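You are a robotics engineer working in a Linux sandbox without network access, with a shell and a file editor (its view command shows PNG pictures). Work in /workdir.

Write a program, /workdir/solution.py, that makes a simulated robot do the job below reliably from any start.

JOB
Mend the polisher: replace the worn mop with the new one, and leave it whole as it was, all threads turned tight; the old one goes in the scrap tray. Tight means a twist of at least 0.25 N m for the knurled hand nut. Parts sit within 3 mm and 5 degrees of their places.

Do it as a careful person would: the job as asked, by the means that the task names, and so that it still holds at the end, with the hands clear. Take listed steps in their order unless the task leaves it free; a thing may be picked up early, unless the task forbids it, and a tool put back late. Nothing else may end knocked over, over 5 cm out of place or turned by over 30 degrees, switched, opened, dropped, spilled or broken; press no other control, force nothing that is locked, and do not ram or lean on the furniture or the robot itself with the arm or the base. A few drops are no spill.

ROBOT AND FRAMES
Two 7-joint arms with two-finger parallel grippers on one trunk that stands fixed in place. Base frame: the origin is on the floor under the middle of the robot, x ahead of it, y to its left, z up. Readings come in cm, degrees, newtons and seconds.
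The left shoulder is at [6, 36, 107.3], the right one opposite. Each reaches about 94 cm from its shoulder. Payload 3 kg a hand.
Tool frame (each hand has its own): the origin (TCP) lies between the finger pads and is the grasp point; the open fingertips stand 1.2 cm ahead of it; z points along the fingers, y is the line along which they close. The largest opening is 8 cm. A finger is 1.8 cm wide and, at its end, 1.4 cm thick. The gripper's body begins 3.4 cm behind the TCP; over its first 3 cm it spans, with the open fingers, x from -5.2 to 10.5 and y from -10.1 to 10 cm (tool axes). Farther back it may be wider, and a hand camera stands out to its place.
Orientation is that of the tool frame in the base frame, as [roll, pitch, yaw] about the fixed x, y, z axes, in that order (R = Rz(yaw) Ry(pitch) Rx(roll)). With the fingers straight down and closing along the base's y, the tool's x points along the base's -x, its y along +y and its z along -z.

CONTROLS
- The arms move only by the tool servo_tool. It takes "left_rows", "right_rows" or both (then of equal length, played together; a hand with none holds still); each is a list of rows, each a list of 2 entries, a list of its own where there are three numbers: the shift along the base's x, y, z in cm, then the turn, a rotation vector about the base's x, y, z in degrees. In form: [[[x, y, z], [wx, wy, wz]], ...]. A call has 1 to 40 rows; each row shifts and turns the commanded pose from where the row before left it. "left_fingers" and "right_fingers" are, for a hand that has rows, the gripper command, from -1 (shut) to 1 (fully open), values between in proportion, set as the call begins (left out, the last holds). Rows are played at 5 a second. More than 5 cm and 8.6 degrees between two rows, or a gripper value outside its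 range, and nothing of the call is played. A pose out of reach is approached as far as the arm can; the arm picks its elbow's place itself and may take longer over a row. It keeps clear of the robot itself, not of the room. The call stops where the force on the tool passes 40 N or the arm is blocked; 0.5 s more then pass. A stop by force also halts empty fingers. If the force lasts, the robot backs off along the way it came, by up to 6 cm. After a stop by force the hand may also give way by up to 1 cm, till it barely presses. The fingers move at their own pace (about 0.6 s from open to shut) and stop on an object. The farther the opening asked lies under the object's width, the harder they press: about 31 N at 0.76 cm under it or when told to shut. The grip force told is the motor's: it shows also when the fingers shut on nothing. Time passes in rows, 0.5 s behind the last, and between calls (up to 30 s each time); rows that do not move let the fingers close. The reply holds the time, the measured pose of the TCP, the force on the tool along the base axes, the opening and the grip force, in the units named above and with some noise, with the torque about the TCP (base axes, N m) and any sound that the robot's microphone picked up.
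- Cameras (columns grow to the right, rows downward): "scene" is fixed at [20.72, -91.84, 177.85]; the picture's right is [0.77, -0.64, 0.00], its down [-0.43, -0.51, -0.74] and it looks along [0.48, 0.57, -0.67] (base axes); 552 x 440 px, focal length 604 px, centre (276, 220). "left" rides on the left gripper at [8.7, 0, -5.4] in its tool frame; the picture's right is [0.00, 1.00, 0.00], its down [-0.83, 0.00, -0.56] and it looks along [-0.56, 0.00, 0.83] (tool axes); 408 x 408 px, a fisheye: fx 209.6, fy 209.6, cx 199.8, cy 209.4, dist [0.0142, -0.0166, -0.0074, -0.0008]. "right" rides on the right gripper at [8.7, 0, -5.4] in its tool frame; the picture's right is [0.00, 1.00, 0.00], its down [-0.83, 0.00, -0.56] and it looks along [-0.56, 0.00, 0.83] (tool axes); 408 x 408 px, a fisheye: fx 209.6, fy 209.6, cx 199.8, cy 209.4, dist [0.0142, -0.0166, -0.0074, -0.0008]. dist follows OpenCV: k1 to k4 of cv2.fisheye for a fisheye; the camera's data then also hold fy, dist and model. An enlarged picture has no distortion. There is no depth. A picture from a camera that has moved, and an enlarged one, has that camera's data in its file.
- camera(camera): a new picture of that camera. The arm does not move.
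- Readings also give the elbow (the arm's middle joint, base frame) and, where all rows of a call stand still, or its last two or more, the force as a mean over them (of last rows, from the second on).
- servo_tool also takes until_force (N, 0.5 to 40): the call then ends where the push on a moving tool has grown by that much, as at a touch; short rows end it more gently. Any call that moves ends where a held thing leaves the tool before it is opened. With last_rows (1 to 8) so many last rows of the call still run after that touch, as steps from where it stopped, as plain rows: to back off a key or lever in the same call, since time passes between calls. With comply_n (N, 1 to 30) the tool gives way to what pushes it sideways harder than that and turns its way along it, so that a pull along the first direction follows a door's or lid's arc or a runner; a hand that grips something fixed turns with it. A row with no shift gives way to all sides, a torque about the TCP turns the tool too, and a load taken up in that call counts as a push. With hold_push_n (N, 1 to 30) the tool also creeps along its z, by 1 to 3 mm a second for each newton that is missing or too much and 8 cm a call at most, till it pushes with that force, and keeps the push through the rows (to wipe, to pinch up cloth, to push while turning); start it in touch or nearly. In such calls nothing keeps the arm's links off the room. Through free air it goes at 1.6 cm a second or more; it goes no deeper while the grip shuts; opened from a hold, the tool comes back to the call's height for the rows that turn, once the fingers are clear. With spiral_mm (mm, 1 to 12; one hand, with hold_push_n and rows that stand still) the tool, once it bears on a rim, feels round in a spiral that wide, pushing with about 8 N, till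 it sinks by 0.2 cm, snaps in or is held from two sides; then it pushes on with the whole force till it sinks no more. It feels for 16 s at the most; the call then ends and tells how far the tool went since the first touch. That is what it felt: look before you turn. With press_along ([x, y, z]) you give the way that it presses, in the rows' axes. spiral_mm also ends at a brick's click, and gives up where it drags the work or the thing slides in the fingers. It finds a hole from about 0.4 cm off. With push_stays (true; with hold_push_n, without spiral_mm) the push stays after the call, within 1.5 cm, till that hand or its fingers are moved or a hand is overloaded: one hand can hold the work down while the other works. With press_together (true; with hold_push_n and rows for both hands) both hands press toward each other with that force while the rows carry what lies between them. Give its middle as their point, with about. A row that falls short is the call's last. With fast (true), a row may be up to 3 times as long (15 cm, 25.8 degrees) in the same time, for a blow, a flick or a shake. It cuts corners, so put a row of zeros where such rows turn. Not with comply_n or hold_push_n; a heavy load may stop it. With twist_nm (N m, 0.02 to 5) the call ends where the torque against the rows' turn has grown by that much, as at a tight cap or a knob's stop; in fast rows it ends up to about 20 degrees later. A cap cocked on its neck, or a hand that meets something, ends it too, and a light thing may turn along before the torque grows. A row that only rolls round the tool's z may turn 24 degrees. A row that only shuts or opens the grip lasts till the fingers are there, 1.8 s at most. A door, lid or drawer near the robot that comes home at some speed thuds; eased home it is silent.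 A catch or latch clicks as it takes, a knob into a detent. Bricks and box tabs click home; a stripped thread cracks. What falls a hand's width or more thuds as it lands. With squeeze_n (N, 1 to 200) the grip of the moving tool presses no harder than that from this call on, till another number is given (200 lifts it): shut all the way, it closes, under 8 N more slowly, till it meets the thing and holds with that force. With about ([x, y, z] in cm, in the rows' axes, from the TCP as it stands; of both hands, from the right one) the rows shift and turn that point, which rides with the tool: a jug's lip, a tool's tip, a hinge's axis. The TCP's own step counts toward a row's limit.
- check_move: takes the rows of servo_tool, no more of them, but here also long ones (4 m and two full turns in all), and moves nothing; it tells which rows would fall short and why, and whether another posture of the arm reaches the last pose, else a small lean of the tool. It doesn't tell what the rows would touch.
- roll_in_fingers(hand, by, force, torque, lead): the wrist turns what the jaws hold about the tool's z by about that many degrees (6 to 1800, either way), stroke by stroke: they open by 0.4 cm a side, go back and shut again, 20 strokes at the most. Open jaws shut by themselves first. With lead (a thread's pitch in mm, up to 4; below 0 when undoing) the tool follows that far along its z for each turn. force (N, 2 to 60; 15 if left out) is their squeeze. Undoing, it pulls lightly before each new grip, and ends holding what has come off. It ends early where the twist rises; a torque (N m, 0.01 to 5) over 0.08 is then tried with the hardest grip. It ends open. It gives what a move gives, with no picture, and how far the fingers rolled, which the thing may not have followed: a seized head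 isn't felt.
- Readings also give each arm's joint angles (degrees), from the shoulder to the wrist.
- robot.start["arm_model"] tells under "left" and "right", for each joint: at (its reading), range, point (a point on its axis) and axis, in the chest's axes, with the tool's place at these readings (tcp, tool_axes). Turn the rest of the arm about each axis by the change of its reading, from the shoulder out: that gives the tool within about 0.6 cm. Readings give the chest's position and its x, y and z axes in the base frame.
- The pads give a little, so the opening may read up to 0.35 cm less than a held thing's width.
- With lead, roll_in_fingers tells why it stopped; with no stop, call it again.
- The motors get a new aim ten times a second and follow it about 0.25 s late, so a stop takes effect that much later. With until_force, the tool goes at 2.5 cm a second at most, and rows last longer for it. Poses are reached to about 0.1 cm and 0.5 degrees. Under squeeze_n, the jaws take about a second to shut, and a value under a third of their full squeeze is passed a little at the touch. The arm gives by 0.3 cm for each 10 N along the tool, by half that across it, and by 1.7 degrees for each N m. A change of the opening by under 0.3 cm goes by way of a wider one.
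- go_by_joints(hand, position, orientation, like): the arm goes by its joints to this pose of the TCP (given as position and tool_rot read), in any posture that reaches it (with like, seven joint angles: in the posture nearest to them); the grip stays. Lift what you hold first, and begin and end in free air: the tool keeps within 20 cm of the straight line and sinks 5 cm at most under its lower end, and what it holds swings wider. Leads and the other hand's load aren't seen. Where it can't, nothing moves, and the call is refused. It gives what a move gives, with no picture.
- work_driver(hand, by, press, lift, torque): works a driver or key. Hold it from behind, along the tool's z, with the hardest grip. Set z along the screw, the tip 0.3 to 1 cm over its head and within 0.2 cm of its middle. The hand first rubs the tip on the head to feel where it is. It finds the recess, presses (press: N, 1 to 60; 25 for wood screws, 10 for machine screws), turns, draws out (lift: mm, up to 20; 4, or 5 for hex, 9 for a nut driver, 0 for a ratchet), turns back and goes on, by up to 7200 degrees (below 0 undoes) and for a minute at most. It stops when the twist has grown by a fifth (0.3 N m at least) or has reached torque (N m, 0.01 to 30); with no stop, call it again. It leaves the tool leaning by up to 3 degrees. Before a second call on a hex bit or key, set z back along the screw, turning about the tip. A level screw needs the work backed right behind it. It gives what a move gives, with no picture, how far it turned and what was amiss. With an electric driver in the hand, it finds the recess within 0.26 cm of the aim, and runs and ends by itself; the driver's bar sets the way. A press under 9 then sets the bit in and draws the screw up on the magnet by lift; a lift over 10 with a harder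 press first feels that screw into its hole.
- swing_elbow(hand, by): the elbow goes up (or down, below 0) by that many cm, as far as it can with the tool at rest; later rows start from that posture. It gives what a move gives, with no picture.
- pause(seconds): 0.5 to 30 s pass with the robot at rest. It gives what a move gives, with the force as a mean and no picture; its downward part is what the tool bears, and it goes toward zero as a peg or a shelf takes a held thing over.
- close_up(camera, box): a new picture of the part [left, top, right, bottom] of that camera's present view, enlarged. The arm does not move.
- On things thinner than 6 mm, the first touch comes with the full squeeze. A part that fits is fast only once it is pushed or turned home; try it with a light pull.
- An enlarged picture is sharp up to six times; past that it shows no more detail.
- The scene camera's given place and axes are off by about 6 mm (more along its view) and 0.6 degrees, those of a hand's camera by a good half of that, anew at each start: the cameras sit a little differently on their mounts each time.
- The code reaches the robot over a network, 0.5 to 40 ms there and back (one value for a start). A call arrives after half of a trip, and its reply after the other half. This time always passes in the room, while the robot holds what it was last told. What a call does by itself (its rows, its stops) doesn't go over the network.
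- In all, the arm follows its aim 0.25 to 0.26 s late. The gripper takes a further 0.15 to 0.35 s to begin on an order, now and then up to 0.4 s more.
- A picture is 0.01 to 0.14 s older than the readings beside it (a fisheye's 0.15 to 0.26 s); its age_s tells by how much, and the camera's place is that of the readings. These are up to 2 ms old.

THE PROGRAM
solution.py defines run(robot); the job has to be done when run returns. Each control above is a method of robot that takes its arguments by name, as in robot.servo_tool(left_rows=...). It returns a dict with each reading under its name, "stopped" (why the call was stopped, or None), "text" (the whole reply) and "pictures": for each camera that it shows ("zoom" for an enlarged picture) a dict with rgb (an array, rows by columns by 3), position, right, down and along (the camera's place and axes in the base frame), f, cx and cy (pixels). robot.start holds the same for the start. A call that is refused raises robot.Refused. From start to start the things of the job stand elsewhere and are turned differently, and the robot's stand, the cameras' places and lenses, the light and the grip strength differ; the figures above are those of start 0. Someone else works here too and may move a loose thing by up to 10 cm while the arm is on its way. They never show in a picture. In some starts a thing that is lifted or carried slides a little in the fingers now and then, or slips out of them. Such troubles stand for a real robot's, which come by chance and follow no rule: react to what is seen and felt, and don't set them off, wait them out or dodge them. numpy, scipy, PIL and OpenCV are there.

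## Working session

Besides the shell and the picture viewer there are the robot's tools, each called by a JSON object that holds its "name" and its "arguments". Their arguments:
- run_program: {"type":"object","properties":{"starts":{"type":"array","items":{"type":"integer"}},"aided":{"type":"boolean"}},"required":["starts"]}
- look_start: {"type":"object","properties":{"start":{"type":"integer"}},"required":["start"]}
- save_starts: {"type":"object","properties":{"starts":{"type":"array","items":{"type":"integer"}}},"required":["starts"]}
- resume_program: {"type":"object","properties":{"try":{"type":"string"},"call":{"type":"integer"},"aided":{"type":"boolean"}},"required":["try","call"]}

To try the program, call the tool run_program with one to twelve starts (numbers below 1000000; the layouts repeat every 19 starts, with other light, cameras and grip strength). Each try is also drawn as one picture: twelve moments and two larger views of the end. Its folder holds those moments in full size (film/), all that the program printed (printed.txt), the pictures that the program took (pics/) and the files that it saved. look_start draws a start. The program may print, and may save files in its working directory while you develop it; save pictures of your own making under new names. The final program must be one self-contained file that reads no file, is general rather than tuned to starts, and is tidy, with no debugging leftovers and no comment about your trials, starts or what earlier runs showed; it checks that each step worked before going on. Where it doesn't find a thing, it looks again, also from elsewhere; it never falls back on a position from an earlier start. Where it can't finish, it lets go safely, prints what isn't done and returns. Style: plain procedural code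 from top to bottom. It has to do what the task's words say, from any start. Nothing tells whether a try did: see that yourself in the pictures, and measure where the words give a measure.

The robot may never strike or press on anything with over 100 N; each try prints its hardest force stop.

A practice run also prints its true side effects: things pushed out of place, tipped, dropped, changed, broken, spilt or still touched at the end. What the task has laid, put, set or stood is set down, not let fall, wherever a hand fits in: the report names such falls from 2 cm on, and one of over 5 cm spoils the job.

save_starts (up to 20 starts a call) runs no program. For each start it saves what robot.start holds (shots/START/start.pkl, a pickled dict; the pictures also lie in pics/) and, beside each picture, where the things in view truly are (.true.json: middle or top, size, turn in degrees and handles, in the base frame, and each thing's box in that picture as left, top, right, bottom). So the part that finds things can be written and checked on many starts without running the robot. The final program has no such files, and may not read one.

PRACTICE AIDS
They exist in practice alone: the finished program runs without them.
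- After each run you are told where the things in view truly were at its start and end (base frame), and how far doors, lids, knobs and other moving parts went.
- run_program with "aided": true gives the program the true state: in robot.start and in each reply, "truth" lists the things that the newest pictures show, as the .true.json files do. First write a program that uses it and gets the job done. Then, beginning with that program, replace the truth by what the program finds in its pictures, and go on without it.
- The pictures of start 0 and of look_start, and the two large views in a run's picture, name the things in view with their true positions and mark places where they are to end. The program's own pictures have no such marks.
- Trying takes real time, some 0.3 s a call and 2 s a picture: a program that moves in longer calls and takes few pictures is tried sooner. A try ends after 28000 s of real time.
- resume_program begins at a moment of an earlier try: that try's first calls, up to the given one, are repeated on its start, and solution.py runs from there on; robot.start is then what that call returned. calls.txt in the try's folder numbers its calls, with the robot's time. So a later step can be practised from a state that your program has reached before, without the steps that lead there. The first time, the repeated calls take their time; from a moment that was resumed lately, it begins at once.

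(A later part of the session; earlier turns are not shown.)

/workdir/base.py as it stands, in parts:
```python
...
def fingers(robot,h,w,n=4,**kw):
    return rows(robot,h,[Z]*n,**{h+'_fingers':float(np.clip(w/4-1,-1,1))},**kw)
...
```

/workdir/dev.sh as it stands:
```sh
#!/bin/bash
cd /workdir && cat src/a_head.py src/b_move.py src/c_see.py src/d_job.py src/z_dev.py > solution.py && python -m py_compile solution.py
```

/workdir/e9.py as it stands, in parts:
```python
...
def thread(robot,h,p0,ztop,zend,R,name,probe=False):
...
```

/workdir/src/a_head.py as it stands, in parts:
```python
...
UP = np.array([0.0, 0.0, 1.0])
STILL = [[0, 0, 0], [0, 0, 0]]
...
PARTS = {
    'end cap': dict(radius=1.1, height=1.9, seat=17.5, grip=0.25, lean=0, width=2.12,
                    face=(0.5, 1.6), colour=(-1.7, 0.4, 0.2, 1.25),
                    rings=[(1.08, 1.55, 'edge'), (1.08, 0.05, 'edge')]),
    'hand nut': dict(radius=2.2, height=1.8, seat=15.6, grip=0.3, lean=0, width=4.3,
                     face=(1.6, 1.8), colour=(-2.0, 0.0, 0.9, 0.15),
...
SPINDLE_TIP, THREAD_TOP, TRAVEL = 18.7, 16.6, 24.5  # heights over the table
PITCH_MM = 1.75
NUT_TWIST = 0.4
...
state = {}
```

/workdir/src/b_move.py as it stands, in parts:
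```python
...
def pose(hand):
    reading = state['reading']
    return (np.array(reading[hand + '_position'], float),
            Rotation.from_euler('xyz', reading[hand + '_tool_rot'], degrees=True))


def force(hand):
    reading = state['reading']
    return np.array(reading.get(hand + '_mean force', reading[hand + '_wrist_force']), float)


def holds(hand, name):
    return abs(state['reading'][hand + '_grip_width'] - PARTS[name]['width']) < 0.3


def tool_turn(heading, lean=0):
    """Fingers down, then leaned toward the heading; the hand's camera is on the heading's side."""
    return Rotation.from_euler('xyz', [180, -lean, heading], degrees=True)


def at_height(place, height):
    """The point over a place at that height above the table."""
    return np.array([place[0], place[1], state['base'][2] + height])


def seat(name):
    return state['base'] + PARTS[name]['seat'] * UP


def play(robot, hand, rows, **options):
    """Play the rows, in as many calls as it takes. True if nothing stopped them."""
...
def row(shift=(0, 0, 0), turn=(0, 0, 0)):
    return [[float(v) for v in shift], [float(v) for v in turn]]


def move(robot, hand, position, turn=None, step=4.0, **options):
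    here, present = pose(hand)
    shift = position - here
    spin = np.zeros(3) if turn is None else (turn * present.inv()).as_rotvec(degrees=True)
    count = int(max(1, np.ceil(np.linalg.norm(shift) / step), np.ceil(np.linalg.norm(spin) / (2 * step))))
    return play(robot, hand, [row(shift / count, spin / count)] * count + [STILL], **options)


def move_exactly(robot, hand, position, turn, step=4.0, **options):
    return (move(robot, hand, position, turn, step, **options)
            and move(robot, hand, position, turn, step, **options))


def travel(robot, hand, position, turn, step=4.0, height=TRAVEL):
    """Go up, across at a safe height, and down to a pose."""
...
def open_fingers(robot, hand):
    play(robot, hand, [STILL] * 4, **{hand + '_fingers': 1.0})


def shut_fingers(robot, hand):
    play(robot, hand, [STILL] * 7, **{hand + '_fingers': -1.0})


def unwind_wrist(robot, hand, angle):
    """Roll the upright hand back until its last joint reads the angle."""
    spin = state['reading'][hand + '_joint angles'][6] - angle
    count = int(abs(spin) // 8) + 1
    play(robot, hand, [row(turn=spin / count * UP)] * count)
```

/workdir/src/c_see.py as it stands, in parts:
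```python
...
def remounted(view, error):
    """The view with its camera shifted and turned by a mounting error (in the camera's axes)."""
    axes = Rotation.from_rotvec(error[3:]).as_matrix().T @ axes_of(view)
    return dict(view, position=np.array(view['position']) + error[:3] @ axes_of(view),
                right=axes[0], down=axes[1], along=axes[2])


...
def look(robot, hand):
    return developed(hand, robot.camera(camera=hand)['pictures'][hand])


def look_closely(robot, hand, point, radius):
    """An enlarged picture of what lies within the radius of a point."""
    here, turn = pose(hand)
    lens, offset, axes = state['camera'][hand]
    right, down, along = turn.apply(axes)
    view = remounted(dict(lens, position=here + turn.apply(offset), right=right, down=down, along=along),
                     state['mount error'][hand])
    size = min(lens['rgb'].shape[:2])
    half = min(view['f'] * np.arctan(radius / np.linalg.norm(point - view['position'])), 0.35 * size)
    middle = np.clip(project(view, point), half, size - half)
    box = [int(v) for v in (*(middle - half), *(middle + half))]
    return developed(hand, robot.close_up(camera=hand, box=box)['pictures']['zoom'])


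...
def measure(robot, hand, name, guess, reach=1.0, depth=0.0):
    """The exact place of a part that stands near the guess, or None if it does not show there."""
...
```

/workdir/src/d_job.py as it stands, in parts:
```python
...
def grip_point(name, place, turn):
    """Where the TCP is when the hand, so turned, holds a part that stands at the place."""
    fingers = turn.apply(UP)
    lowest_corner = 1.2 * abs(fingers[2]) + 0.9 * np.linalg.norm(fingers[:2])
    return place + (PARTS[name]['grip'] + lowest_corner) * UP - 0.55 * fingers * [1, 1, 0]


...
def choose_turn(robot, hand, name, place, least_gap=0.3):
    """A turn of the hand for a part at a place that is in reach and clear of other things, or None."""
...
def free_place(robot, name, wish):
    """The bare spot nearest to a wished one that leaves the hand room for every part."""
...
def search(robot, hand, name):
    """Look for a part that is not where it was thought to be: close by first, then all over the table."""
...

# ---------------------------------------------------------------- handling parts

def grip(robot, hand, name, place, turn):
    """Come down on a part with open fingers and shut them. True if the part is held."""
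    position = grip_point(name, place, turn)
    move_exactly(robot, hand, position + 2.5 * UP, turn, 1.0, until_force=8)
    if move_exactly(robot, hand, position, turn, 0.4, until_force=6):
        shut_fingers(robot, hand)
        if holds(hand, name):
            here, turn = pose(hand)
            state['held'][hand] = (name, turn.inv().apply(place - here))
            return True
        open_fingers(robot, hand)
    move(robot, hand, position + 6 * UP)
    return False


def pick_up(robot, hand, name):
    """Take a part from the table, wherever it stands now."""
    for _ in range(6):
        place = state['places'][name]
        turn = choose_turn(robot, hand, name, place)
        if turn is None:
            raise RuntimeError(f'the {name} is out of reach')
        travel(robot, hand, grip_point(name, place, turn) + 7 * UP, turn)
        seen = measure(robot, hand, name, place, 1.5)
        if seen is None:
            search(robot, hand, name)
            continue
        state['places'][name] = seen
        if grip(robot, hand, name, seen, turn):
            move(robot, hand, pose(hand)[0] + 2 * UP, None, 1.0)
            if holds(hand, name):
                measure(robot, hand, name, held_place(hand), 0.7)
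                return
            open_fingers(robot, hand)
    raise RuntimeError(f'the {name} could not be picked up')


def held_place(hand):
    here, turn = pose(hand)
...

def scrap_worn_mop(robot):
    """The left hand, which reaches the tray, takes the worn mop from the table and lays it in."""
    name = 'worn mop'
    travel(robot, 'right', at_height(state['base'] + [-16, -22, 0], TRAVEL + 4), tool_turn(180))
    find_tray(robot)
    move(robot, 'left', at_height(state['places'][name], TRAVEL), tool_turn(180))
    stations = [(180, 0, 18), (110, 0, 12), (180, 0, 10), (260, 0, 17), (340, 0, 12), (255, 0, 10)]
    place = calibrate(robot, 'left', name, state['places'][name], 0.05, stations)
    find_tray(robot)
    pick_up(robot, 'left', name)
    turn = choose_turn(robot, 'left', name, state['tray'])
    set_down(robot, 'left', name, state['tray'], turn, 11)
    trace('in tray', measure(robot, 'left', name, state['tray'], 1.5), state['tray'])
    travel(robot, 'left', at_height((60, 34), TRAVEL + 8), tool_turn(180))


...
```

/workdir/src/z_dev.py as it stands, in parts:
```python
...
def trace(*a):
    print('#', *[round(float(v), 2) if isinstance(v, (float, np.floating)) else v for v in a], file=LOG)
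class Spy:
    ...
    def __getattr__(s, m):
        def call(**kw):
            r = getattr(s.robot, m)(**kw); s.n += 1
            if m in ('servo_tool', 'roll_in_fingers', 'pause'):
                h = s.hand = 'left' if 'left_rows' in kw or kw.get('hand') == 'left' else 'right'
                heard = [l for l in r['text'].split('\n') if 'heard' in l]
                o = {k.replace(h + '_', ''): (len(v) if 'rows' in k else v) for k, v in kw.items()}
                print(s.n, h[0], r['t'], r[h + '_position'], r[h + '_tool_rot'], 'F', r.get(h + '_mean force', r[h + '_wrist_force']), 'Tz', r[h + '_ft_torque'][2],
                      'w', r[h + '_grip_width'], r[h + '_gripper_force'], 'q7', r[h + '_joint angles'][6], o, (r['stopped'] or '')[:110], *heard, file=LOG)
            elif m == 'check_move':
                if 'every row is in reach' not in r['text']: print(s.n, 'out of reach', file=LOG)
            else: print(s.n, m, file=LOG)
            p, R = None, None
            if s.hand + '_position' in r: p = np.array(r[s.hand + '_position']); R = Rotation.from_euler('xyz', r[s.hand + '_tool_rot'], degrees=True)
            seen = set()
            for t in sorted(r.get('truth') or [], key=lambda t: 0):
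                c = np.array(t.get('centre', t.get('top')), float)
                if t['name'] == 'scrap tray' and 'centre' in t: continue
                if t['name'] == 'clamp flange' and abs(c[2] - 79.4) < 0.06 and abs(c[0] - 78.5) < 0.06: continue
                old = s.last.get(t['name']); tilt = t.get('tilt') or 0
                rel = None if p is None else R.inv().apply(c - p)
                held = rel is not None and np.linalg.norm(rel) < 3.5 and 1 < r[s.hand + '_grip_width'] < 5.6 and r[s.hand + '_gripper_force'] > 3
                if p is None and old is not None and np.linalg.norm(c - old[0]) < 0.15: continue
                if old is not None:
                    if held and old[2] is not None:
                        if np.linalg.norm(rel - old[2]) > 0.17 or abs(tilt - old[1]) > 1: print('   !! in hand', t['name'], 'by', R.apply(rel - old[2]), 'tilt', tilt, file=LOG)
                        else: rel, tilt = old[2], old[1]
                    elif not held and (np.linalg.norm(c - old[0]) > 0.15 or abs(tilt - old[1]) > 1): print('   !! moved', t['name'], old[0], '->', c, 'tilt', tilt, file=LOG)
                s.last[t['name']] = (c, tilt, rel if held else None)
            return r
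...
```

```bash
cd /workdir && paste <(grep '# E' runs/017_start5/log.txt | cut -c5-) <(grep '# E' runs/017_start17/log.txt | sed 's/^[^[]*//') | tr -s ' ' | cut -c1-110
```

```text
still [0. 0. 0.] [-0. 0. 0.]	[-0.01 0. 0.02] [-0. 0. -0.]
still [0. 0. 0.] [-0. 0. 0.]	[-0.01 0. 0.02] [-0. 0. -0.]
still [0. 0. 0.] [-0. 0. 0.]	[-0.01 0. 0.02] [-0. 0. -0.]
down1.5 [ 0.01 -0.07 0.04] [-0. 0. 0.]	[ 0.01 -0.06 -0.06] [-0. 0. -0.]
down1.5 [-0.09 -0.07 0.01] [-0. 0. 0.]	[ 0.04 -0.04 -0.14] [-0. 0. -0.]
down1.5 [-0.06 -0.09 -0.02] [-0. 0. 0.]	[ 0.02 -0.02 -0.21] [-0. 0. -0.]
up1.5 [-0.12 -0.1 -0.06] [-0. 0. 0.]	[ 0. -0.09 -0.14] [-0. 0. -0.]
up1.5 [-0.07 0. -0.07] [-0. 0. 0.]	[ 0.01 -0.04 -0.13] [-0. 0. -0.]
up1.5 [-0.11 -0.12 -0.07] [-0. 0. 0.]	[ 0.01 -0.05 -0.21] [-0. 0. -0.]
down.3 [-0.13 -0.12 0. ] [-0. 0. 0.]	[-0.01 -0.08 -0.08] [-0. 0. -0.]
down.3 [-0.12 -0.13 -0.03] [-0. 0. 0.]	[-0.04 -0.07 -0.14] [-0. 0. -0.]
down.3 [-0.09 -0.12 -0.11] [-0. 0. 0.]	[-0.03 -0.16 -0.17] [-0. 0. -0.]
down.3 [-0.09 -0.14 -0.09] [-0. 0. 0.]	[ 0.06 -0.06 -0.22] [-0. 0. -0.]
down.3 [-0.1 -0.14 -0.03] [-0. 0. 0.]	[-0.02 -0.01 -0.12] [-0. 0. -0.]
down.3 [-0.11 -0.13 -0.1 ] [-0. 0. 0.]	[-0.03 -0.09 -0.14] [-0. 0. -0.]
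still [-0.11 -0.13 -0.1 ] [-0. 0. 0.]	[-0.03 -0.09 -0.14] [-0. 0. -0.]
still [-0.11 -0.13 -0.1 ] [-0. 0. 0.]	[-0.03 -0.09 -0.14] [-0. 0. -0.]
x+.07 [-0.07 -0.13 -0.04] [-0. 0. 0.]	[ 0.04 -0.07 -0.15] [-0. 0. -0.]
x+.07 [-0.17 -0.13 -0.04] [-0. 0. 0.]	[-0.03 -0.07 -0.15] [-0. 0. -0.]
x+.07 [-0.11 -0.13 -0.1 ] [-0. 0. 0.]	[-0.03 -0.12 -0.14] [-0. 0. -0.]
x+.07 [-0.18 -0.13 -0.1 ] [-0. 0. 0.]	[ 0.02 -0.09 -0.16] [-0. 0. -0.]
x-.07 [-0.07 -0.05 -0.02] [-0. 0. 0.]	[ 0.01 -0.1 -0.18] [-0. 0. -0.]
x-.07 [-0.1 -0.03 -0.01] [-0. 0. 0.]	[ 0.09 -0.09 -0.17] [-0. 0. -0.]
x-.07 [-0.03 -0.03 -0.01] [-0. 0. 0.]	[ 0.07 -0.04 -0.16] [-0. 0. -0.]
x-.07 [-0.09 -0.14 -0.07] [-0. 0. 0.]	[ 0. -0.08 -0.16] [-0. 0. -0.]
y+.07 [-0.08 -0.06 -0.04] [-0. 0. 0.]	[ 0. -0.15 -0.16] [-0. 0. -0.]
y+.07 [-0.08 -0.13 -0.04] [-0. 0. 0.]	[ 0.07 -0.12 -0.16] [-0. 0. -0.]
y+.07 [-0.06 -0.12 -0.06] [-0. 0. 0.]	[ 0.02 -0.07 -0.17] [-0. 0. -0.]
y+.07 [-0.04 -0.09 -0.05] [-0. 0. 0.]	[ 0.02 -0.14 -0.17] [-0. 0. -0.]
y-.07 [ 0.03 -0.12 -0.05] [-0. 0. 0.]	[ 0.02 -0.07 -0.17] [-0. 0. -0.]
y-.07 [-0.03 -0.06 -0.08] [-0. 0. 0.]	[ 0.06 -0.13 -0.16] [-0. 0. -0.]
y-.07 [-0.05 -0.12 0.01] [-0. 0. 0.]	[ 0.06 -0.06 -0.05] [-0. 0. -0.]
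y-.07 [-0.15 -0.01 -0. ] [-0. 0. 0.]	[ 0.01 -0.08 -0.16] [-0. 0. -0.]
still [ 0. -0.01 0. ] [-0.32 -0.02 0.34]	[-0.01 0.01 0. ] [-0.06 0.14 -0.14]
still [ 0. -0.01 0. ] [-0.32 -0.02 0.34]	[-0.01 0.01 0. ] [-0.06 0.14 -0.14]
still [ 0. -0.01 0. ] [-0.32 -0.02 0.34]	[-0.01 0. 0. ] [-0.06 0.14 -0.14]
down1.5 [ 0.05 -0.02 -0.01] [-0.32 -0.02 0.34]	[-0.01 -0.06 0.09] [-0.06 0.14 -0.14]
down1.5 [0.04 0. 0.08] [-0.32 -0.02 0.34]	[-0.01 -0.07 0. ] [-0.06 0.14 -0.14]
down1.5 [-0.02 -0.09 0.01] [-0.32 -0.02 0.34]	[-0.02 -0.16 0.04] [-0.06 0.14 -0.14]
up1.5 [ 0.07 -0.04 -0.01] [-0.32 -0.02 0.34]	[-0.04 0.03 -0.01] [-0.06 0.14 -0.14]
up1.5 [-0.04 -0.01 0. ] [-0.32 -0.02 0.34]	[-0.01 -0.08 -0.07] [-0.06 0.14 -0.14]
up1.5 [-0.14 0.02 -0.06] [-0.32 -0.02 0.34]	[ 0.04 -0.1 0.01] [-0.06 0.14 -0.14]
down.3 [-0.08 0.02 -0.01] [-0.32 -0.02 0.34]	[ 0.03 -0.07 -0.05] [-0.06 0.14 -0.14]
down.3 [-0.09 0.01 0.01] [-0.32 -0.02 0.34]	[ 0.02 -0.1 0.01] [-0.06 0.14 -0.14]
down.3 [-0.01 0.11 -0.05] [-0.32 -0.02 0.34]	[ 0. -0.11 0.04] [-0.06 0.14 -0.14]
down.3 [-0.02 0.09 0.01] [-0.32 -0.02 0.34]	[ 0.03 -0.11 0.03] [-0.06 0.14 -0.14]
down.3 [ 0. 0.09 -0.07] [-0.32 -0.02 0.34]	[-0.06 -0.04 -0.03] [-0.06 0.14 -0.14]
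down.3 [ 0. 0.09 -0.11] [-0.32 -0.02 0.34]	[-0.04 -0.02 -0.04] [-0.06 0.14 -0.14]
still [ 0. 0.09 -0.1 ] [-0.32 -0.02 0.34]	[-0.04 -0.02 -0.03] [-0.06 0.14 -0.14]
still [ 0. 0.09 -0.1 ] [-0.32 -0.02 0.34]	[-0.04 -0.03 -0.03] [-0.06 0.14 -0.14]
x+.07 [ 0.02 -0.02 -0.12] [-0.32 -0.02 0.34]	[-0.01 -0.11 -0.03] [-0.06 0.14 -0.14]
x+.07 [ 0.04 -0.04 -0.08] [-0.32 -0.02 0.34]	[-0.03 -0.12 0.01] [-0.06 0.14 -0.14]
x+.07 [ 0.06 -0.05 -0.03] [-0.32 -0.02 0.34]	[ 0.02 -0.09 -0.01] [-0.06 0.14 -0.14]
x+.07 [ 0. 0.06 -0.03] [-0.32 -0.02 0.34]	[ 0.04 -0.14 -0.02] [-0.06 0.14 -0.14]
x-.07 [ 0.08 0.05 -0.03] [-0.32 -0.02 0.34]	[ 0.01 -0.09 -0. ] [-0.06 0.14 -0.14]
x-.07 [ 0.05 0.07 -0. ] [-0.32 -0.02 0.34]	[ 0.02 -0.02 -0.01] [-0.06 0.14 -0.14]
x-.07 [ 0. 0. -0.01] [-0.32 -0.02 0.34]	[ 0.02 -0.09 -0.01] [-0.06 0.14 -0.14]
x-.07 [-0.02 0. -0.01] [-0.32 -0.02 0.34]	[ 0. -0.05 -0. ] [-0.06 0.14 -0.14]
y+.07 [-0.02 -0.06 -0.02] [-0.32 -0.02 0.34]	[ 0. -0.13 -0.01] [-0.06 0.14 -0.14]
y+.07 [ 0. -0.03 -0.03] [-0.32 -0.02 0.34]	[-0.03 -0.07 0.02] [-0.06 0.14 -0.14]
y+.07 [-0.03 0.04 0.06] [-0.32 -0.02 0.34]	[-0.03 -0.14 0.01] [-0.06 0.14 -0.14]
y+.07 [-0.03 -0.04 0.06] [-0.32 -0.02 0.34]	[-0.06 -0.03 0.01] [-0.06 0.14 -0.14]
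y-.07 [-0.05 0.02 -0.06] [-0.32 -0.02 0.34]	[-0.06 0.04 -0. ] [-0.06 0.14 -0.14]
y-.07 [-0.05 0.09 -0.05] [-0.32 -0.02 0.34]	[-0.01 -0.05 -0.03] [-0.06 0.14 -0.14]
y-.07 [-0.05 0.07 -0.05] [-0.32 -0.02 0.34]	[ 0. -0.12 -0. ] [-0.06 0.14 -0.14]
y-.07 [-0.06 0.02 -0.02] [-0.32 -0.02 0.34]	[ 0. -0.05 -0. ] [-0.06 0.14 -0.14]
```

```bash
cd /workdir && python - <<'E'
s=open('src/d_job.py').read()
i=s.index('# ---------------------------------------------------------------- handling parts'); j=s.index('def scrap_worn_mop')
s=s[:i]+'''# ---------------------------------------------------------------- handling parts

def held_place(hand):
    here, turn = pose(hand)
    return here + turn.apply(state['held'][hand][1])


def note_held(hand, name, place):
    """Remember where a held part is in the tool frame; the fingers centre it along their line."""
    here, turn = pose(hand)
    state['held'][hand] = (name, turn.inv().apply(place - here) * [1, 0, 1])


def let_go(robot, hand):
    open_fingers(robot, hand)
    state['held'].pop(hand, None)


def grip(robot, hand, name, place, turn):
    """Come down on a part with open fingers and shut them. True if the part is held."""
    position = grip_point(name, place, turn)
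    move(robot, hand, position + 2.0 * UP, turn, 1.0, until_force=8)
    if move_exactly(robot, hand, position, turn, 0.4, until_force=6):
        shut_fingers(robot, hand)
        if holds(hand, name):
            note_held(hand, name, place)
            return True
        open_fingers(robot, hand)
    move(robot, hand, position + 6 * UP)
    return False


def check_held(robot, name):
    """Look at the part in the right hand and allow for any slide. False if it is gone or askew."""
    if not holds('right', name):
        return False
    expected = held_place('right')
    seen = measure(robot, 'right', name, expected, 1.5 if PARTS[name]['lean'] == 0 else 0.7,
                   1.0 if 'mop' in name else 0.0)
    if seen is None:
        return False
    if PARTS[name]['lean'] == 0:
        # The camera sees this grip from the side: a part that has sunk seems to have come nearer.
        sight = seen + PARTS[name]['height'] / 2 * UP - camera_place('right')
        sunk = (seen - expected)[:2] @ sight[:2] / (sight[:2] @ sight[:2]) * sight[2]
        seen = expected - sunk * UP * (abs(sunk) > 0.2)
    note_held('right', name, seen)
    trace('held', name, seen - expected)
    return True


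def pick_up(robot, hand, name):
    """Take a part from the table, wherever it stands now."""
    for _ in range(6):
        place = state['places'][name]
        turn = choose_turn(robot, hand, name, place)
        if turn is None:
            raise RuntimeError(f'the {name} is out of reach')
        travel(robot, hand, grip_point(name, place, turn) + 7 * UP, turn)
        seen = measure(robot, hand, name, place, 1.5)
        if seen is None:
            search(robot, hand, name)
            continue
        state['places'][name] = seen
        if grip(robot, hand, name, seen, turn):
            move(robot, hand, pose(hand)[0] + 1.5 * UP, None, 0.75)
            if holds(hand, name):
                return
            let_go(robot, hand)
    raise RuntimeError(f'the {name} could not be picked up')


def touch_down(robot, hand, depth, limit=3.0):
    """Lower the hand slowly until what it holds touches. True if it does within the depth."""
    return not play(robot, hand, [row(-0.15 * UP)] * int(depth / 0.15) + [STILL], until_force=limit)


def set_down(robot, hand, name, place, turn, height=TRAVEL):
    """Carry the held part to a place and set it down. False if it got lost on the way."""
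    position = place - turn.apply(state['held'][hand][1])
    travel(robot, hand, position + 3 * UP, turn, 2.0, height)
    if holds(hand, name) and move(robot, hand, position + 0.7 * UP, turn, 0.4, until_force=4):
        touch_down(robot, hand, 2.0)
    arrived = holds(hand, name)
    trace('set down', name, arrived, held_place(hand) - place)
    state['places'][name] = at_height(held_place(hand), place[2] - state['base'][2])
    let_go(robot, hand)
    move(robot, hand, pose(hand)[0] + 6 * UP)
    return arrived


def height_held():
    return held_place('right')[2] - state['base'][2]


def slide(robot, name, height, stride=1.5, limit=10):
    """Move the held part along the spindle's axis to a height over the table, giving way to side
    forces. False if it jams or leaves the fingers."""
    stops = 0
    for _ in range(25):
        rest = height - height_held()
        push = force('right')
        if abs(rest) < 0.15 or stops > 2 or -np.sign(rest) * push[2] > limit / 2 or not holds('right', name):
            break
        if np.linalg.norm(push[:2]) > 2:
            aside = 0.02 * push * [1, 1, 0]
        else:
            aside = 0.4 * (state['base'] - held_place('right')) * [1, 1, 0]
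        rest = np.clip(rest, -stride, stride)
        count = int(np.ceil(abs(rest) / 0.25))
        stops += not play(robot, 'right', [row(aside)] + [row(rest / count * UP)] * count + [STILL] * 2,
                          until_force=limit)
    return abs(height - height_held()) < 0.15 and holds('right', name)


def centre_over_tip(robot):
    """Bring the held part just over the spindle's tip, on its axis."""
    for _ in range(6):
        error = at_height(state['base'], SPINDLE_TIP + 0.3) - held_place('right')
        if np.linalg.norm(error[:2]) < 0.08 and abs(error[2]) < 0.15:
            break
        play(robot, 'right', [row(error * [0.7, 0.7, 1] / 4)] * 4 + [STILL] * 2, until_force=5)


def thread_on(robot, name, height):
    """Lower the held part over the spindle to a height; feel for the bore if it catches."""
    for attempt in range(4):
        centre_over_tip(robot)
        if slide(robot, name, SPINDLE_TIP - 0.5, 0.4, 6) and slide(robot, name, height):
            return True
        if holds('right', name) and attempt > 0:
            play(robot, 'right', [STILL] * 2, hold_push_n=8, spiral_mm=6, press_along=[0, 0, -1])
            trace('spiral', state['reading']['text'][-400:])
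            if height_held() < height + 0.15 and holds('right', name):
                return True
        if not slide(robot, name, SPINDLE_TIP + 1.0, limit=20) or not check_held(robot, name):
            break
    return False


def roll_nut(robot, degrees, **options):
    """Straighten the open hand over the spindle, then roll the nut along its thread."""
    unwind_wrist(robot, 'right', state['wrist at nut'])
    move_exactly(robot, 'right', np.r_[state['base'][:2], pose('right')[0][2]], tool_turn(180))
    state['reading'] = robot.roll_in_fingers(hand='right', by=degrees, force=22,
                                             lead=float(np.sign(degrees) * PITCH_MM), **options)
    return state['reading']['stopped'] or ''


def unscrew_nut(robot):
    state['wrist at nut'] = state['reading']['right_joint angles'][6]
    open_fingers(robot, 'right')
    for _ in range(8):
        if 'come off' in roll_nut(robot, -540):
            shut_fingers(robot, 'right')
            return
    raise RuntimeError('the hand nut does not come off')


def tighten_nut(robot):
    state['wrist at nut'] = state['reading']['right_joint angles'][6]
    let_go(robot, 'right')
    for _ in range(8):
        if 'twist' in roll_nut(robot, 540, torque=NUT_TWIST):
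            break
    unwind_wrist(robot, 'right', state['wrist at nut'])
    trace('nut', pose('right')[0] - grip_point('hand nut', seat('hand nut'), tool_turn(180)))
    move_exactly(robot, 'right', grip_point('hand nut', seat('hand nut'), tool_turn(180)), tool_turn(180))
    shut_fingers(robot, 'right')
    for _ in range(30):
        play(robot, 'right', [row(turn=-0.25 * UP)] * 2 + [STILL] * 2)
        if state['reading']['right_ft_torque'][2] > NUT_TWIST:
            break


def take_off(robot, name, wish):
    """Take the uppermost part off the spindle and set it down near a wished place."""
    turn = choose_turn(robot, 'right', name, seat(name))
    if turn is None:
        raise RuntimeError(f'the hand cannot get at the {name}')
    travel(robot, 'right', at_height(grip_point(name, seat(name), turn), TRAVEL), turn)
    if not grip(robot, 'right', name, seat(name), turn):
        raise RuntimeError(f'the {name} could not be gripped')
    if name == 'hand nut':
        unscrew_nut(robot)
    if not slide(robot, name, SPINDLE_TIP + 1.5, 3.0, 25 if name == 'end cap' else 14):
        let_go(robot, 'right')
        move(robot, 'right', at_height(pose('right')[0], TRAVEL))
        look(robot, 'right')
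        raise RuntimeError(f'the {name} does not come off the spindle')
    if name == 'hand nut':
        unwind_wrist(robot, 'right', state['wrist at nut'])
    check_held(robot, name)
    del state['places'][name]
    place, turn = free_place(robot, name, wish)
    if not set_down(robot, 'right', name, place, turn):
        search(robot, 'right', name)


def put_on(robot, name):
    """Fetch a part from the table and put it on the spindle."""
    rest = THREAD_TOP if name == 'hand nut' else PARTS[name]['seat']
    for _ in range(4):
        pick_up(robot, 'right', name)
        turn = choose_turn(robot, 'right', name, seat(name))
        above = at_height(state['base'], SPINDLE_TIP + 1.5)
        travel(robot, 'right', above - turn.apply(state['held']['right'][1]), turn, 2.0)
        if check_held(robot, name) and thread_on(robot, name, rest + (0.7 if name == 'end cap' else 0.35)):
            break
        if holds('right', name):
            place = state['places'][name]
            set_down(robot, 'right', name, place, choose_turn(robot, 'right', name, place))
        else:
            let_go(robot, 'right')
            search(robot, 'right', name)
    else:
        raise RuntimeError(f'the {name} does not go on the spindle')
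    touch_down(robot, 'right', 1.5, 20 if name == 'end cap' else 6)
    trace('seated', name, held_place('right') - at_height(state['base'], rest))
    if name == 'hand nut':
        tighten_nut(robot)
    if name == 'end cap':
        for _ in range(12):
            play(robot, 'right', [row(0.08 * UP), STILL, STILL])
            if force('right')[2] < -2.5:
                break
    let_go(robot, 'right')
    state['places'][name] = seat(name)
    move(robot, 'right', at_height(pose('right')[0], TRAVEL), None, 1.0, until_force=10)
    measure(robot, 'right', name, seat(name), 0.5)


'''+s[j:]
open('src/d_job.py','w').write(s)
s=open('src/c_see.py').read()
s=s.replace('''def look_closely(robot, hand, point, radius):
    """An enlarged picture of what lies within the radius of a point."""
    here, turn = pose(hand)
    lens, offset, axes = state['camera'][hand]
    right, down, along = turn.apply(axes)
    view = remounted(dict(lens, position=here + turn.apply(offset), right=right, down=down, along=along),
                     state['mount error'][hand])
    size = min(lens['rgb'].shape[:2])
''','''def present_camera(hand):
    """A hand's camera as it stands now."""
    here, turn = pose(hand)
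    lens, offset, axes = state['camera'][hand]
    right, down, along = turn.apply(axes)
    return remounted(dict(lens, position=here + turn.apply(offset), right=right, down=down, along=along),
                     state['mount error'][hand])


def look_closely(robot, hand, point, radius):
    """An enlarged picture of what lies within the radius of a point."""
    view = present_camera(hand)
    size = min(view['rgb'].shape[:2])
''')
open('src/c_see.py','w').write(s)
s=open('src/d_job.py').read().replace("camera_place('right')","present_camera('right')['position']"); open('src/d_job.py','w').write(s)
s=open('src/z_dev.py').read()
s=s.replace("held = rel is not None and np.linalg.norm(rel) < 3.5 and","held = rel is not None and s.hand in state.get('held', {}) and state['held'][s.hand][0] in t['name'] and")
s=s.replace("if np.linalg.norm(rel - old[2]) > 0.17","if np.linalg.norm(rel - old[2]) > 0.2")
s=s.replace("elif not held and (np.linalg.norm(c - old[0]) > 0.15","elif not held and m != 'roll_in_fingers' and (np.linalg.norm(c - old[0]) > 0.25")
s=s.replace("                if p is None and old is not None and np.linalg.norm(c - old[0]) < 0.15: continue","                if p is None and old is not None and np.linalg.norm(c - old[0]) < 0.25: continue")
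open('src/z_dev.py','w').write(s)
E
./dev.sh
```

```text
(no output)
```

{"name": "run_program", "arguments": {"starts": [8,10,12,13,14,15,16,20,24,30,36,37], "aided": true}}

```text
start 8: the program ran to its end; ended at 1112 s after 485 calls; force stops 0; side effects: none; picture: runs/018_start8/film.png
truly, at the start (base frame, cm): new mop middle [81.4, -37.2, 75.6], turned -83.0 degrees; cotton mop middle [78.5, -19.0, 86.8], turned -90.0 degrees; clamp flange middle [78.5, -19.0, 89.0], turned -90.0 degrees; knurled hand nut middle [78.5, -19.0, 90.5], turned -90.0 degrees; end cap middle [78.5, -19.0, 92.4], turned -90.0 degrees; worn mop middle [78.5, -19.0, 81.6], turned -90.0 degrees; scrap tray top [84.5, 23.0, 74.4], turned -90.0 degrees
truly, at the end (base frame, cm): clamp flange middle [78.5, -19.0, 79.4], turned -90.0 degrees; new mop middle [78.5, -19.0, 81.6], turned -69.0 degrees; spacer middle [78.5, -19.0, 84.2], turned -92.0 degrees; cotton mop middle [78.5, -19.1, 86.8], turned -91.0 degrees; clamp flange middle [78.5, -18.9, 89.0], turned -90.0 degrees; knurled hand nut middle [78.5, -19.0, 90.5], turned -117.0 degrees; end cap middle [78.5, -19.0, 92.4], turned -90.0 degrees; worn mop middle [84.8, 22.7, 76.0], turned -69.0 degrees; scrap tray top [84.5, 23.0, 74.4], turned -90.0 degrees; scrap tray middle [84.5, 23.0, 75.2], turned -90.0 degrees

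start 10: the program ran to its end; ended at 1098 s after 464 calls; force stops 0; side effects: none; picture: runs/018_start10/film.png
truly, at the start (base frame, cm): new mop middle [71.2, -34.2, 75.6], turned -20.0 degrees; cotton mop middle [78.5, -19.0, 86.8], turned -90.0 degrees; clamp flange middle [78.5, -19.0, 89.0], turned -90.0 degrees; knurled hand nut middle [78.5, -19.0, 90.5], turned -90.0 degrees; end cap middle [78.5, -19.0, 92.4], turned -90.0 degrees; worn mop middle [78.5, -19.0, 81.6], turned -90.0 degrees; scrap tray top [84.5, 23.0, 74.4], turned -90.0 degrees
truly, at the end (base frame, cm): clamp flange middle [78.5, -19.0, 79.4], turned -90.0 degrees; new mop middle [78.5, -19.0, 81.6], turned -7.0 degrees; spacer middle [78.5, -19.0, 84.2], turned -81.0 degrees; cotton mop middle [78.6, -19.0, 86.8], turned -90.0 degrees; clamp flange middle [78.5, -19.1, 89.0], turned -62.0 degrees; knurled hand nut middle [78.5, -19.0, 90.5], turned -111.0 degrees; end cap middle [78.5, -19.0, 92.4], turned -91.0 degrees; worn mop middle [84.9, 23.0, 76.0], turned -67.0 degrees; scrap tray top [84.5, 23.0, 74.4], turned -90.0 degrees; scrap tray middle [84.5, 23.0, 75.2], turned -90.0 degrees

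start 12: the program ran to its end; ended at 1102 s after 466 calls; force stops 0; side effects: none; picture: runs/018_start12/film.png
truly, at the start (base frame, cm): new mop middle [91.8, -36.4, 75.6], turned -52.0 degrees; cotton mop middle [78.5, -19.0, 86.8], turned -90.0 degrees; clamp flange middle [78.5, -19.0, 89.0], turned -90.0 degrees; knurled hand nut middle [78.5, -19.0, 90.5], turned -90.0 degrees; end cap middle [78.5, -19.0, 92.4], turned -90.0 degrees; worn mop middle [78.5, -19.0, 81.6], turned -90.0 degrees; scrap tray top [84.5, 23.0, 74.4], turned -90.0 degrees; scrap tray middle [84.5, 23.0, 75.2], turned -90.0 degrees
truly, at the end (base frame, cm): clamp flange middle [78.5, -19.0, 79.4], turned -90.0 degrees; new mop middle [78.6, -19.0, 81.6], turned -29.0 degrees; spacer middle [78.5, -19.0, 84.2], turned -91.0 degrees; cotton mop middle [78.5, -19.0, 86.8], turned -90.0 degrees; clamp flange middle [78.5, -19.0, 89.0], turned -91.0 degrees; knurled hand nut middle [78.5, -19.0, 90.5], turned -115.0 degrees; end cap middle [78.5, -19.0, 92.4], turned -77.0 degrees; worn mop middle [85.0, 23.0, 76.0], turned -66.0 degrees; scrap tray top [84.5, 23.0, 74.4], turned -90.0 degrees; scrap tray middle [84.5, 23.0, 75.2], turned -90.0 degrees

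start 13: the program ran to its end; ended at 1077 s after 452 calls; force stops 0; side effects: none; picture: runs/018_start13/film.png
truly, at the start (base frame, cm): new mop middle [83.2, -37.9, 75.6], turned -21.0 degrees; cotton mop middle [78.5, -19.0, 86.8], turned -90.0 degrees; clamp flange middle [78.5, -19.0, 89.0], turned -90.0 degrees; knurled hand nut middle [78.5, -19.0, 90.5], turned -90.0 degrees; end cap middle [78.5, -19.0, 92.4], turned -90.0 degrees; worn mop middle [78.5, -19.0, 81.6], turned -90.0 degrees; scrap tray top [84.5, 23.0, 74.4], turned -90.0 degrees
truly, at the end (base frame, cm): clamp flange middle [78.4, -19.0, 79.4], turned -90.0 degrees; new mop middle [78.5, -18.9, 81.6], turned -2.0 degrees; spacer middle [78.5, -19.0, 84.2], turned -92.0 degrees; cotton mop middle [78.5, -19.0, 86.8], turned -91.0 degrees; clamp flange middle [78.5, -19.0, 89.0], turned -90.0 degrees; knurled hand nut middle [78.5, -19.0, 90.5], turned -113.0 degrees; end cap middle [78.5, -19.0, 92.4], turned -90.0 degrees; worn mop middle [84.9, 22.7, 76.0], turned -66.0 degrees; scrap tray top [84.5, 23.0, 74.4], turned -90.0 degrees; scrap tray middle [84.5, 23.0, 75.2], turned -90.0 degrees

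start 14: the program ran to its end; ended at 1092 s after 459 calls; force stops 0; side effects: none; picture: runs/018_start14/film.png
truly, at the start (base frame, cm): new mop middle [76.6, -48.3, 75.6], turned -12.0 degrees; cotton mop middle [78.5, -19.0, 86.8], turned -90.0 degrees; clamp flange middle [78.5, -19.0, 89.0], turned -90.0 degrees; knurled hand nut middle [78.5, -19.0, 90.5], turned -90.0 degrees; end cap middle [78.5, -19.0, 92.4], turned -90.0 degrees; worn mop middle [78.5, -19.0, 81.6], turned -90.0 degrees; scrap tray top [84.5, 23.0, 74.4], turned -90.0 degrees; scrap tray middle [84.5, 23.0, 75.2], turned -90.0 degrees
truly, at the end (base frame, cm): clamp flange middle [78.4, -19.0, 79.4], turned -91.0 degrees; new mop middle [78.5, -19.0, 81.6], turned 41.0 degrees; spacer middle [78.5, -19.0, 84.2], turned -82.0 degrees; cotton mop middle [78.4, -19.0, 86.8], turned -92.0 degrees; clamp flange middle [78.5, -19.0, 89.0], turned -90.0 degrees; knurled hand nut middle [78.5, -19.0, 90.5], turned -116.0 degrees; end cap middle [78.5, -19.0, 92.4], turned -90.0 degrees; worn mop middle [84.7, 23.0, 76.0], turned -66.0 degrees; scrap tray top [84.5, 23.0, 74.4], turned -90.0 degrees; scrap tray middle [84.5, 23.0, 75.2], turned -90.0 degrees

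start 15: the program ran to its end; ended at 1067 s after 445 calls; force stops 0; side effects: none; picture: runs/018_start15/film.png
truly, at the start (base frame, cm): new mop middle [82.6, -44.5, 75.6], turned 0.0 degrees; cotton mop middle [78.5, -19.0, 86.8], turned -90.0 degrees; clamp flange middle [78.5, -19.0, 89.0], turned -90.0 degrees; knurled hand nut middle [78.5, -19.0, 90.5], turned -90.0 degrees; end cap middle [78.5, -19.0, 92.4], turned -90.0 degrees; worn mop middle [78.5, -19.0, 81.6], turned -90.0 degrees; scrap tray top [84.5, 23.0, 74.4], turned -90.0 degrees
truly, at the end (base frame, cm): clamp flange middle [78.5, -19.0, 79.4], turned -91.0 degrees; new mop middle [78.5, -19.0, 81.6], turned 20.0 degrees; cotton mop middle [78.5, -19.0, 86.8], turned -90.0 degrees; clamp flange middle [78.4, -19.0, 89.0], turned -90.0 degrees; knurled hand nut middle [78.5, -19.0, 90.5], turned -107.0 degrees; end cap middle [78.5, -19.0, 92.4], turned -90.0 degrees; worn mop middle [84.7, 22.9, 76.0], turned -68.0 degrees; scrap tray top [84.5, 23.0, 74.4], turned -90.0 degrees; scrap tray middle [84.5, 23.0, 75.2], turned -90.0 degrees

start 16: the program ran to its end; ended at 609 s after 262 calls; force stops 0; side effects: none; picture: runs/018_start16/film.png
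truly, at the start (base frame, cm): new mop middle [82.1, -34.6, 75.6], turned -44.0 degrees; cotton mop middle [78.5, -19.0, 86.8], turned -90.0 degrees; clamp flange middle [78.5, -19.0, 89.0], turned -90.0 degrees; knurled hand nut middle [78.5, -19.0, 90.5], turned -90.0 degrees; end cap middle [78.5, -19.0, 92.4], turned -90.0 degrees; worn mop middle [78.5, -19.0, 81.6], turned -90.0 degrees; scrap tray top [84.5, 23.0, 74.4], turned -90.0 degrees
truly, at the end (base frame, cm): clamp flange middle [78.5, -19.0, 79.4], turned -90.0 degrees; new mop middle [78.5, -19.0, 81.6], turned -32.0 degrees; cotton mop middle [66.6, -51.0, 75.6], turned -117.0 degrees; clamp flange middle [64.4, -37.1, 74.6], turned -84.0 degrees; knurled hand nut middle [64.5, -17.1, 74.9], turned -81.0 degrees; end cap middle [72.9, -23.8, 75.1], turned -100.0 degrees; worn mop middle [84.8, 23.0, 76.0], turned -62.0 degrees; scrap tray top [84.5, 23.0, 74.4], turned -90.0 degrees; leaflet middle [111.8, -8.8, 87.3], turned -70.0 degrees; scrap tray middle [84.5, 23.0, 75.2], turned -90.0 degrees
Not finished: the spacer is out of reach

start 20: the program ran to its end; ended at 1047 s after 436 calls; force stops 0; side effects: none; picture: runs/018_start20/film.png
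truly, at the start (base frame, cm): new mop middle [91.4, -34.7, 75.6], turned -147.0 degrees; cotton mop middle [78.5, -19.0, 86.8], turned -90.0 degrees; clamp flange middle [78.5, -19.0, 89.0], turned -90.0 degrees; knurled hand nut middle [78.5, -19.0, 90.5], turned -90.0 degrees; end cap middle [78.5, -19.0, 92.4], turned -90.0 degrees; worn mop middle [78.5, -19.0, 81.6], turned -90.0 degrees; scrap tray top [84.5, 23.0, 74.4], turned -90.0 degrees
truly, at the end (base frame, cm): clamp flange middle [78.5, -19.0, 79.4], turned -90.0 degrees; new mop middle [78.6, -19.0, 81.6], turned -124.0 degrees; spacer middle [78.6, -19.0, 84.2], turned -90.0 degrees; cotton mop middle [78.5, -19.0, 86.8], turned -90.0 degrees; clamp flange middle [78.5, -19.1, 89.0], turned -90.0 degrees; knurled hand nut middle [78.5, -19.0, 90.5], turned -101.0 degrees; end cap middle [78.5, -19.0, 92.4], turned -89.0 degrees; worn mop middle [84.8, 22.9, 76.0], turned -64.0 degrees; scrap tray top [84.5, 23.0, 74.4], turned -90.0 degrees; scrap tray middle [84.5, 23.0, 75.2], turned -90.0 degrees

start 24: the program ran to its end; ended at 795 s after 410 calls; force stops 0; side effects: none; picture: runs/018_start24/film.png
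truly, at the start (base frame, cm): new mop middle [79.5, -35.8, 75.6], turned -87.0 degrees; cotton mop middle [78.5, -14.0, 86.8], turned -90.0 degrees; clamp flange middle [78.5, -14.0, 89.0], turned -90.0 degrees; knurled hand nut middle [78.5, -14.0, 90.5], turned -90.0 degrees; end cap middle [78.5, -14.0, 92.4], turned -90.0 degrees; worn mop middle [78.5, -14.0, 81.6], turned -90.0 degrees; scrap tray top [84.5, 28.0, 74.4], turned -90.0 degrees
truly, at the end (base frame, cm): clamp flange middle [78.5, -14.0, 79.4], turned -90.0 degrees; new mop middle [78.5, -14.0, 81.6], turned -68.0 degrees; spacer middle [91.2, -45.9, 75.5], turned -57.0 degrees; cotton mop middle [66.3, -47.8, 75.6], turned -116.0 degrees; clamp flange middle [64.4, -31.9, 74.6], turned -89.0 degrees; knurled hand nut middle [64.5, -11.9, 74.9], turned -90.0 degrees; end cap middle [64.6, -21.8, 74.9], turned -90.0 degrees; worn mop middle [84.8, 28.1, 76.0], turned -76.0 degrees; scrap tray top [84.5, 28.0, 74.4], turned -90.0 degrees; leaflet middle [106.2, -27.9, 87.3], turned -77.0 degrees; scrap tray middle [84.5, 28.0, 75.2], turned -90.0 degrees
Not finished: the spacer does not go on the spindle

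start 30: the program ran to its end; ended at 1112 s after 478 calls; force stops 0; side effects: none; picture: runs/018_start30/film.png
truly, at the start (base frame, cm): new mop middle [64.4, -17.7, 75.6], turned -174.0 degrees; cotton mop middle [78.5, -14.0, 86.8], turned -90.0 degrees; clamp flange middle [78.5, -14.0, 89.0], turned -90.0 degrees; knurled hand nut middle [78.5, -14.0, 90.5], turned -90.0 degrees; end cap middle [78.5, -14.0, 92.4], turned -90.0 degrees; worn mop middle [78.5, -14.0, 81.6], turned -90.0 degrees; scrap tray top [84.5, 28.0, 74.4], turned -90.0 degrees
truly, at the end (base frame, cm): clamp flange middle [78.5, -14.0, 79.4], turned -90.0 degrees; new mop middle [78.5, -14.0, 81.6], turned -147.0 degrees; spacer middle [78.5, -14.0, 84.2], turned -89.0 degrees; cotton mop middle [78.5, -14.0, 86.8], turned -88.0 degrees; clamp flange middle [78.5, -14.1, 89.0], turned -91.0 degrees; knurled hand nut middle [78.5, -14.0, 90.5], turned -173.0 degrees; end cap middle [78.5, -14.0, 92.4], turned -61.0 degrees; worn mop middle [84.9, 28.2, 76.0], turned -78.0 degrees; scrap tray top [84.5, 28.0, 74.4], turned -90.0 degrees; scrap tray middle [84.5, 28.0, 75.2], turned -90.0 degrees

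start 36: the program ran to its end; ended at 1060 s after 444 calls; force stops 0; side effects: none; picture: runs/018_start36/film.png
truly, at the start (base frame, cm): new mop middle [77.6, -27.8, 75.6], turned -23.0 degrees; cotton mop middle [78.5, -14.0, 86.8], turned -90.0 degrees; clamp flange middle [78.5, -14.0, 89.0], turned -90.0 degrees; knurled hand nut middle [78.5, -14.0, 90.5], turned -90.0 degrees; end cap middle [78.5, -14.0, 92.4], turned -90.0 degrees; worn mop middle [78.5, -14.0, 81.6], turned -90.0 degrees; scrap tray top [84.5, 28.0, 74.4], turned -90.0 degrees
truly, at the end (base frame, cm): clamp flange middle [78.6, -14.0, 79.4], turned -90.0 degrees; new mop middle [78.5, -14.0, 81.6], turned -13.0 degrees; spacer middle [78.5, -14.0, 84.2], turned -88.0 degrees; cotton mop middle [78.5, -14.0, 86.8], turned -89.0 degrees; clamp flange middle [78.5, -14.1, 89.0], turned -89.0 degrees; knurled hand nut middle [78.5, -14.0, 90.5], turned -111.0 degrees; end cap middle [78.5, -14.0, 92.4], turned -90.0 degrees; worn mop middle [84.9, 28.0, 76.0], turned -77.0 degrees; scrap tray top [84.5, 28.0, 74.4], turned -90.0 degrees; scrap tray middle [84.5, 28.0, 75.2], turned -90.0 degrees

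start 37: the program ran to its end; ended at 1070 s after 458 calls; force stops 0; side effects: none; picture: runs/018_start37/film.png
truly, at the start (base frame, cm): new mop middle [70.2, -38.4, 75.6], turned 136.0 degrees; cotton mop middle [78.5, -19.0, 86.8], turned -90.0 degrees; clamp flange middle [78.5, -19.0, 89.0], turned -90.0 degrees; knurled hand nut middle [78.5, -19.0, 90.5], turned -90.0 degrees; end cap middle [78.5, -19.0, 92.4], turned -90.0 degrees; worn mop middle [78.5, -19.0, 81.6], turned -90.0 degrees; scrap tray top [84.5, 23.0, 74.4], turned -90.0 degrees
truly, at the end (base frame, cm): clamp flange middle [78.5, -19.0, 79.4], turned -90.0 degrees; new mop middle [78.5, -19.0, 81.6], turned 171.0 degrees; spacer middle [78.6, -19.0, 84.2], turned -90.0 degrees; cotton mop middle [78.5, -19.1, 86.8], turned -91.0 degrees; clamp flange middle [78.6, -19.0, 89.0], turned -61.0 degrees; knurled hand nut middle [78.5, -19.0, 90.5], turned -111.0 degrees; end cap middle [78.5, -19.0, 92.4], turned -30.0 degrees; worn mop middle [84.9, 23.0, 76.0], turned -66.0 degrees; scrap tray top [84.5, 23.0, 74.4], turned -90.0 degrees; scrap tray middle [84.5, 23.0, 75.2], turned -90.0 degrees
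```

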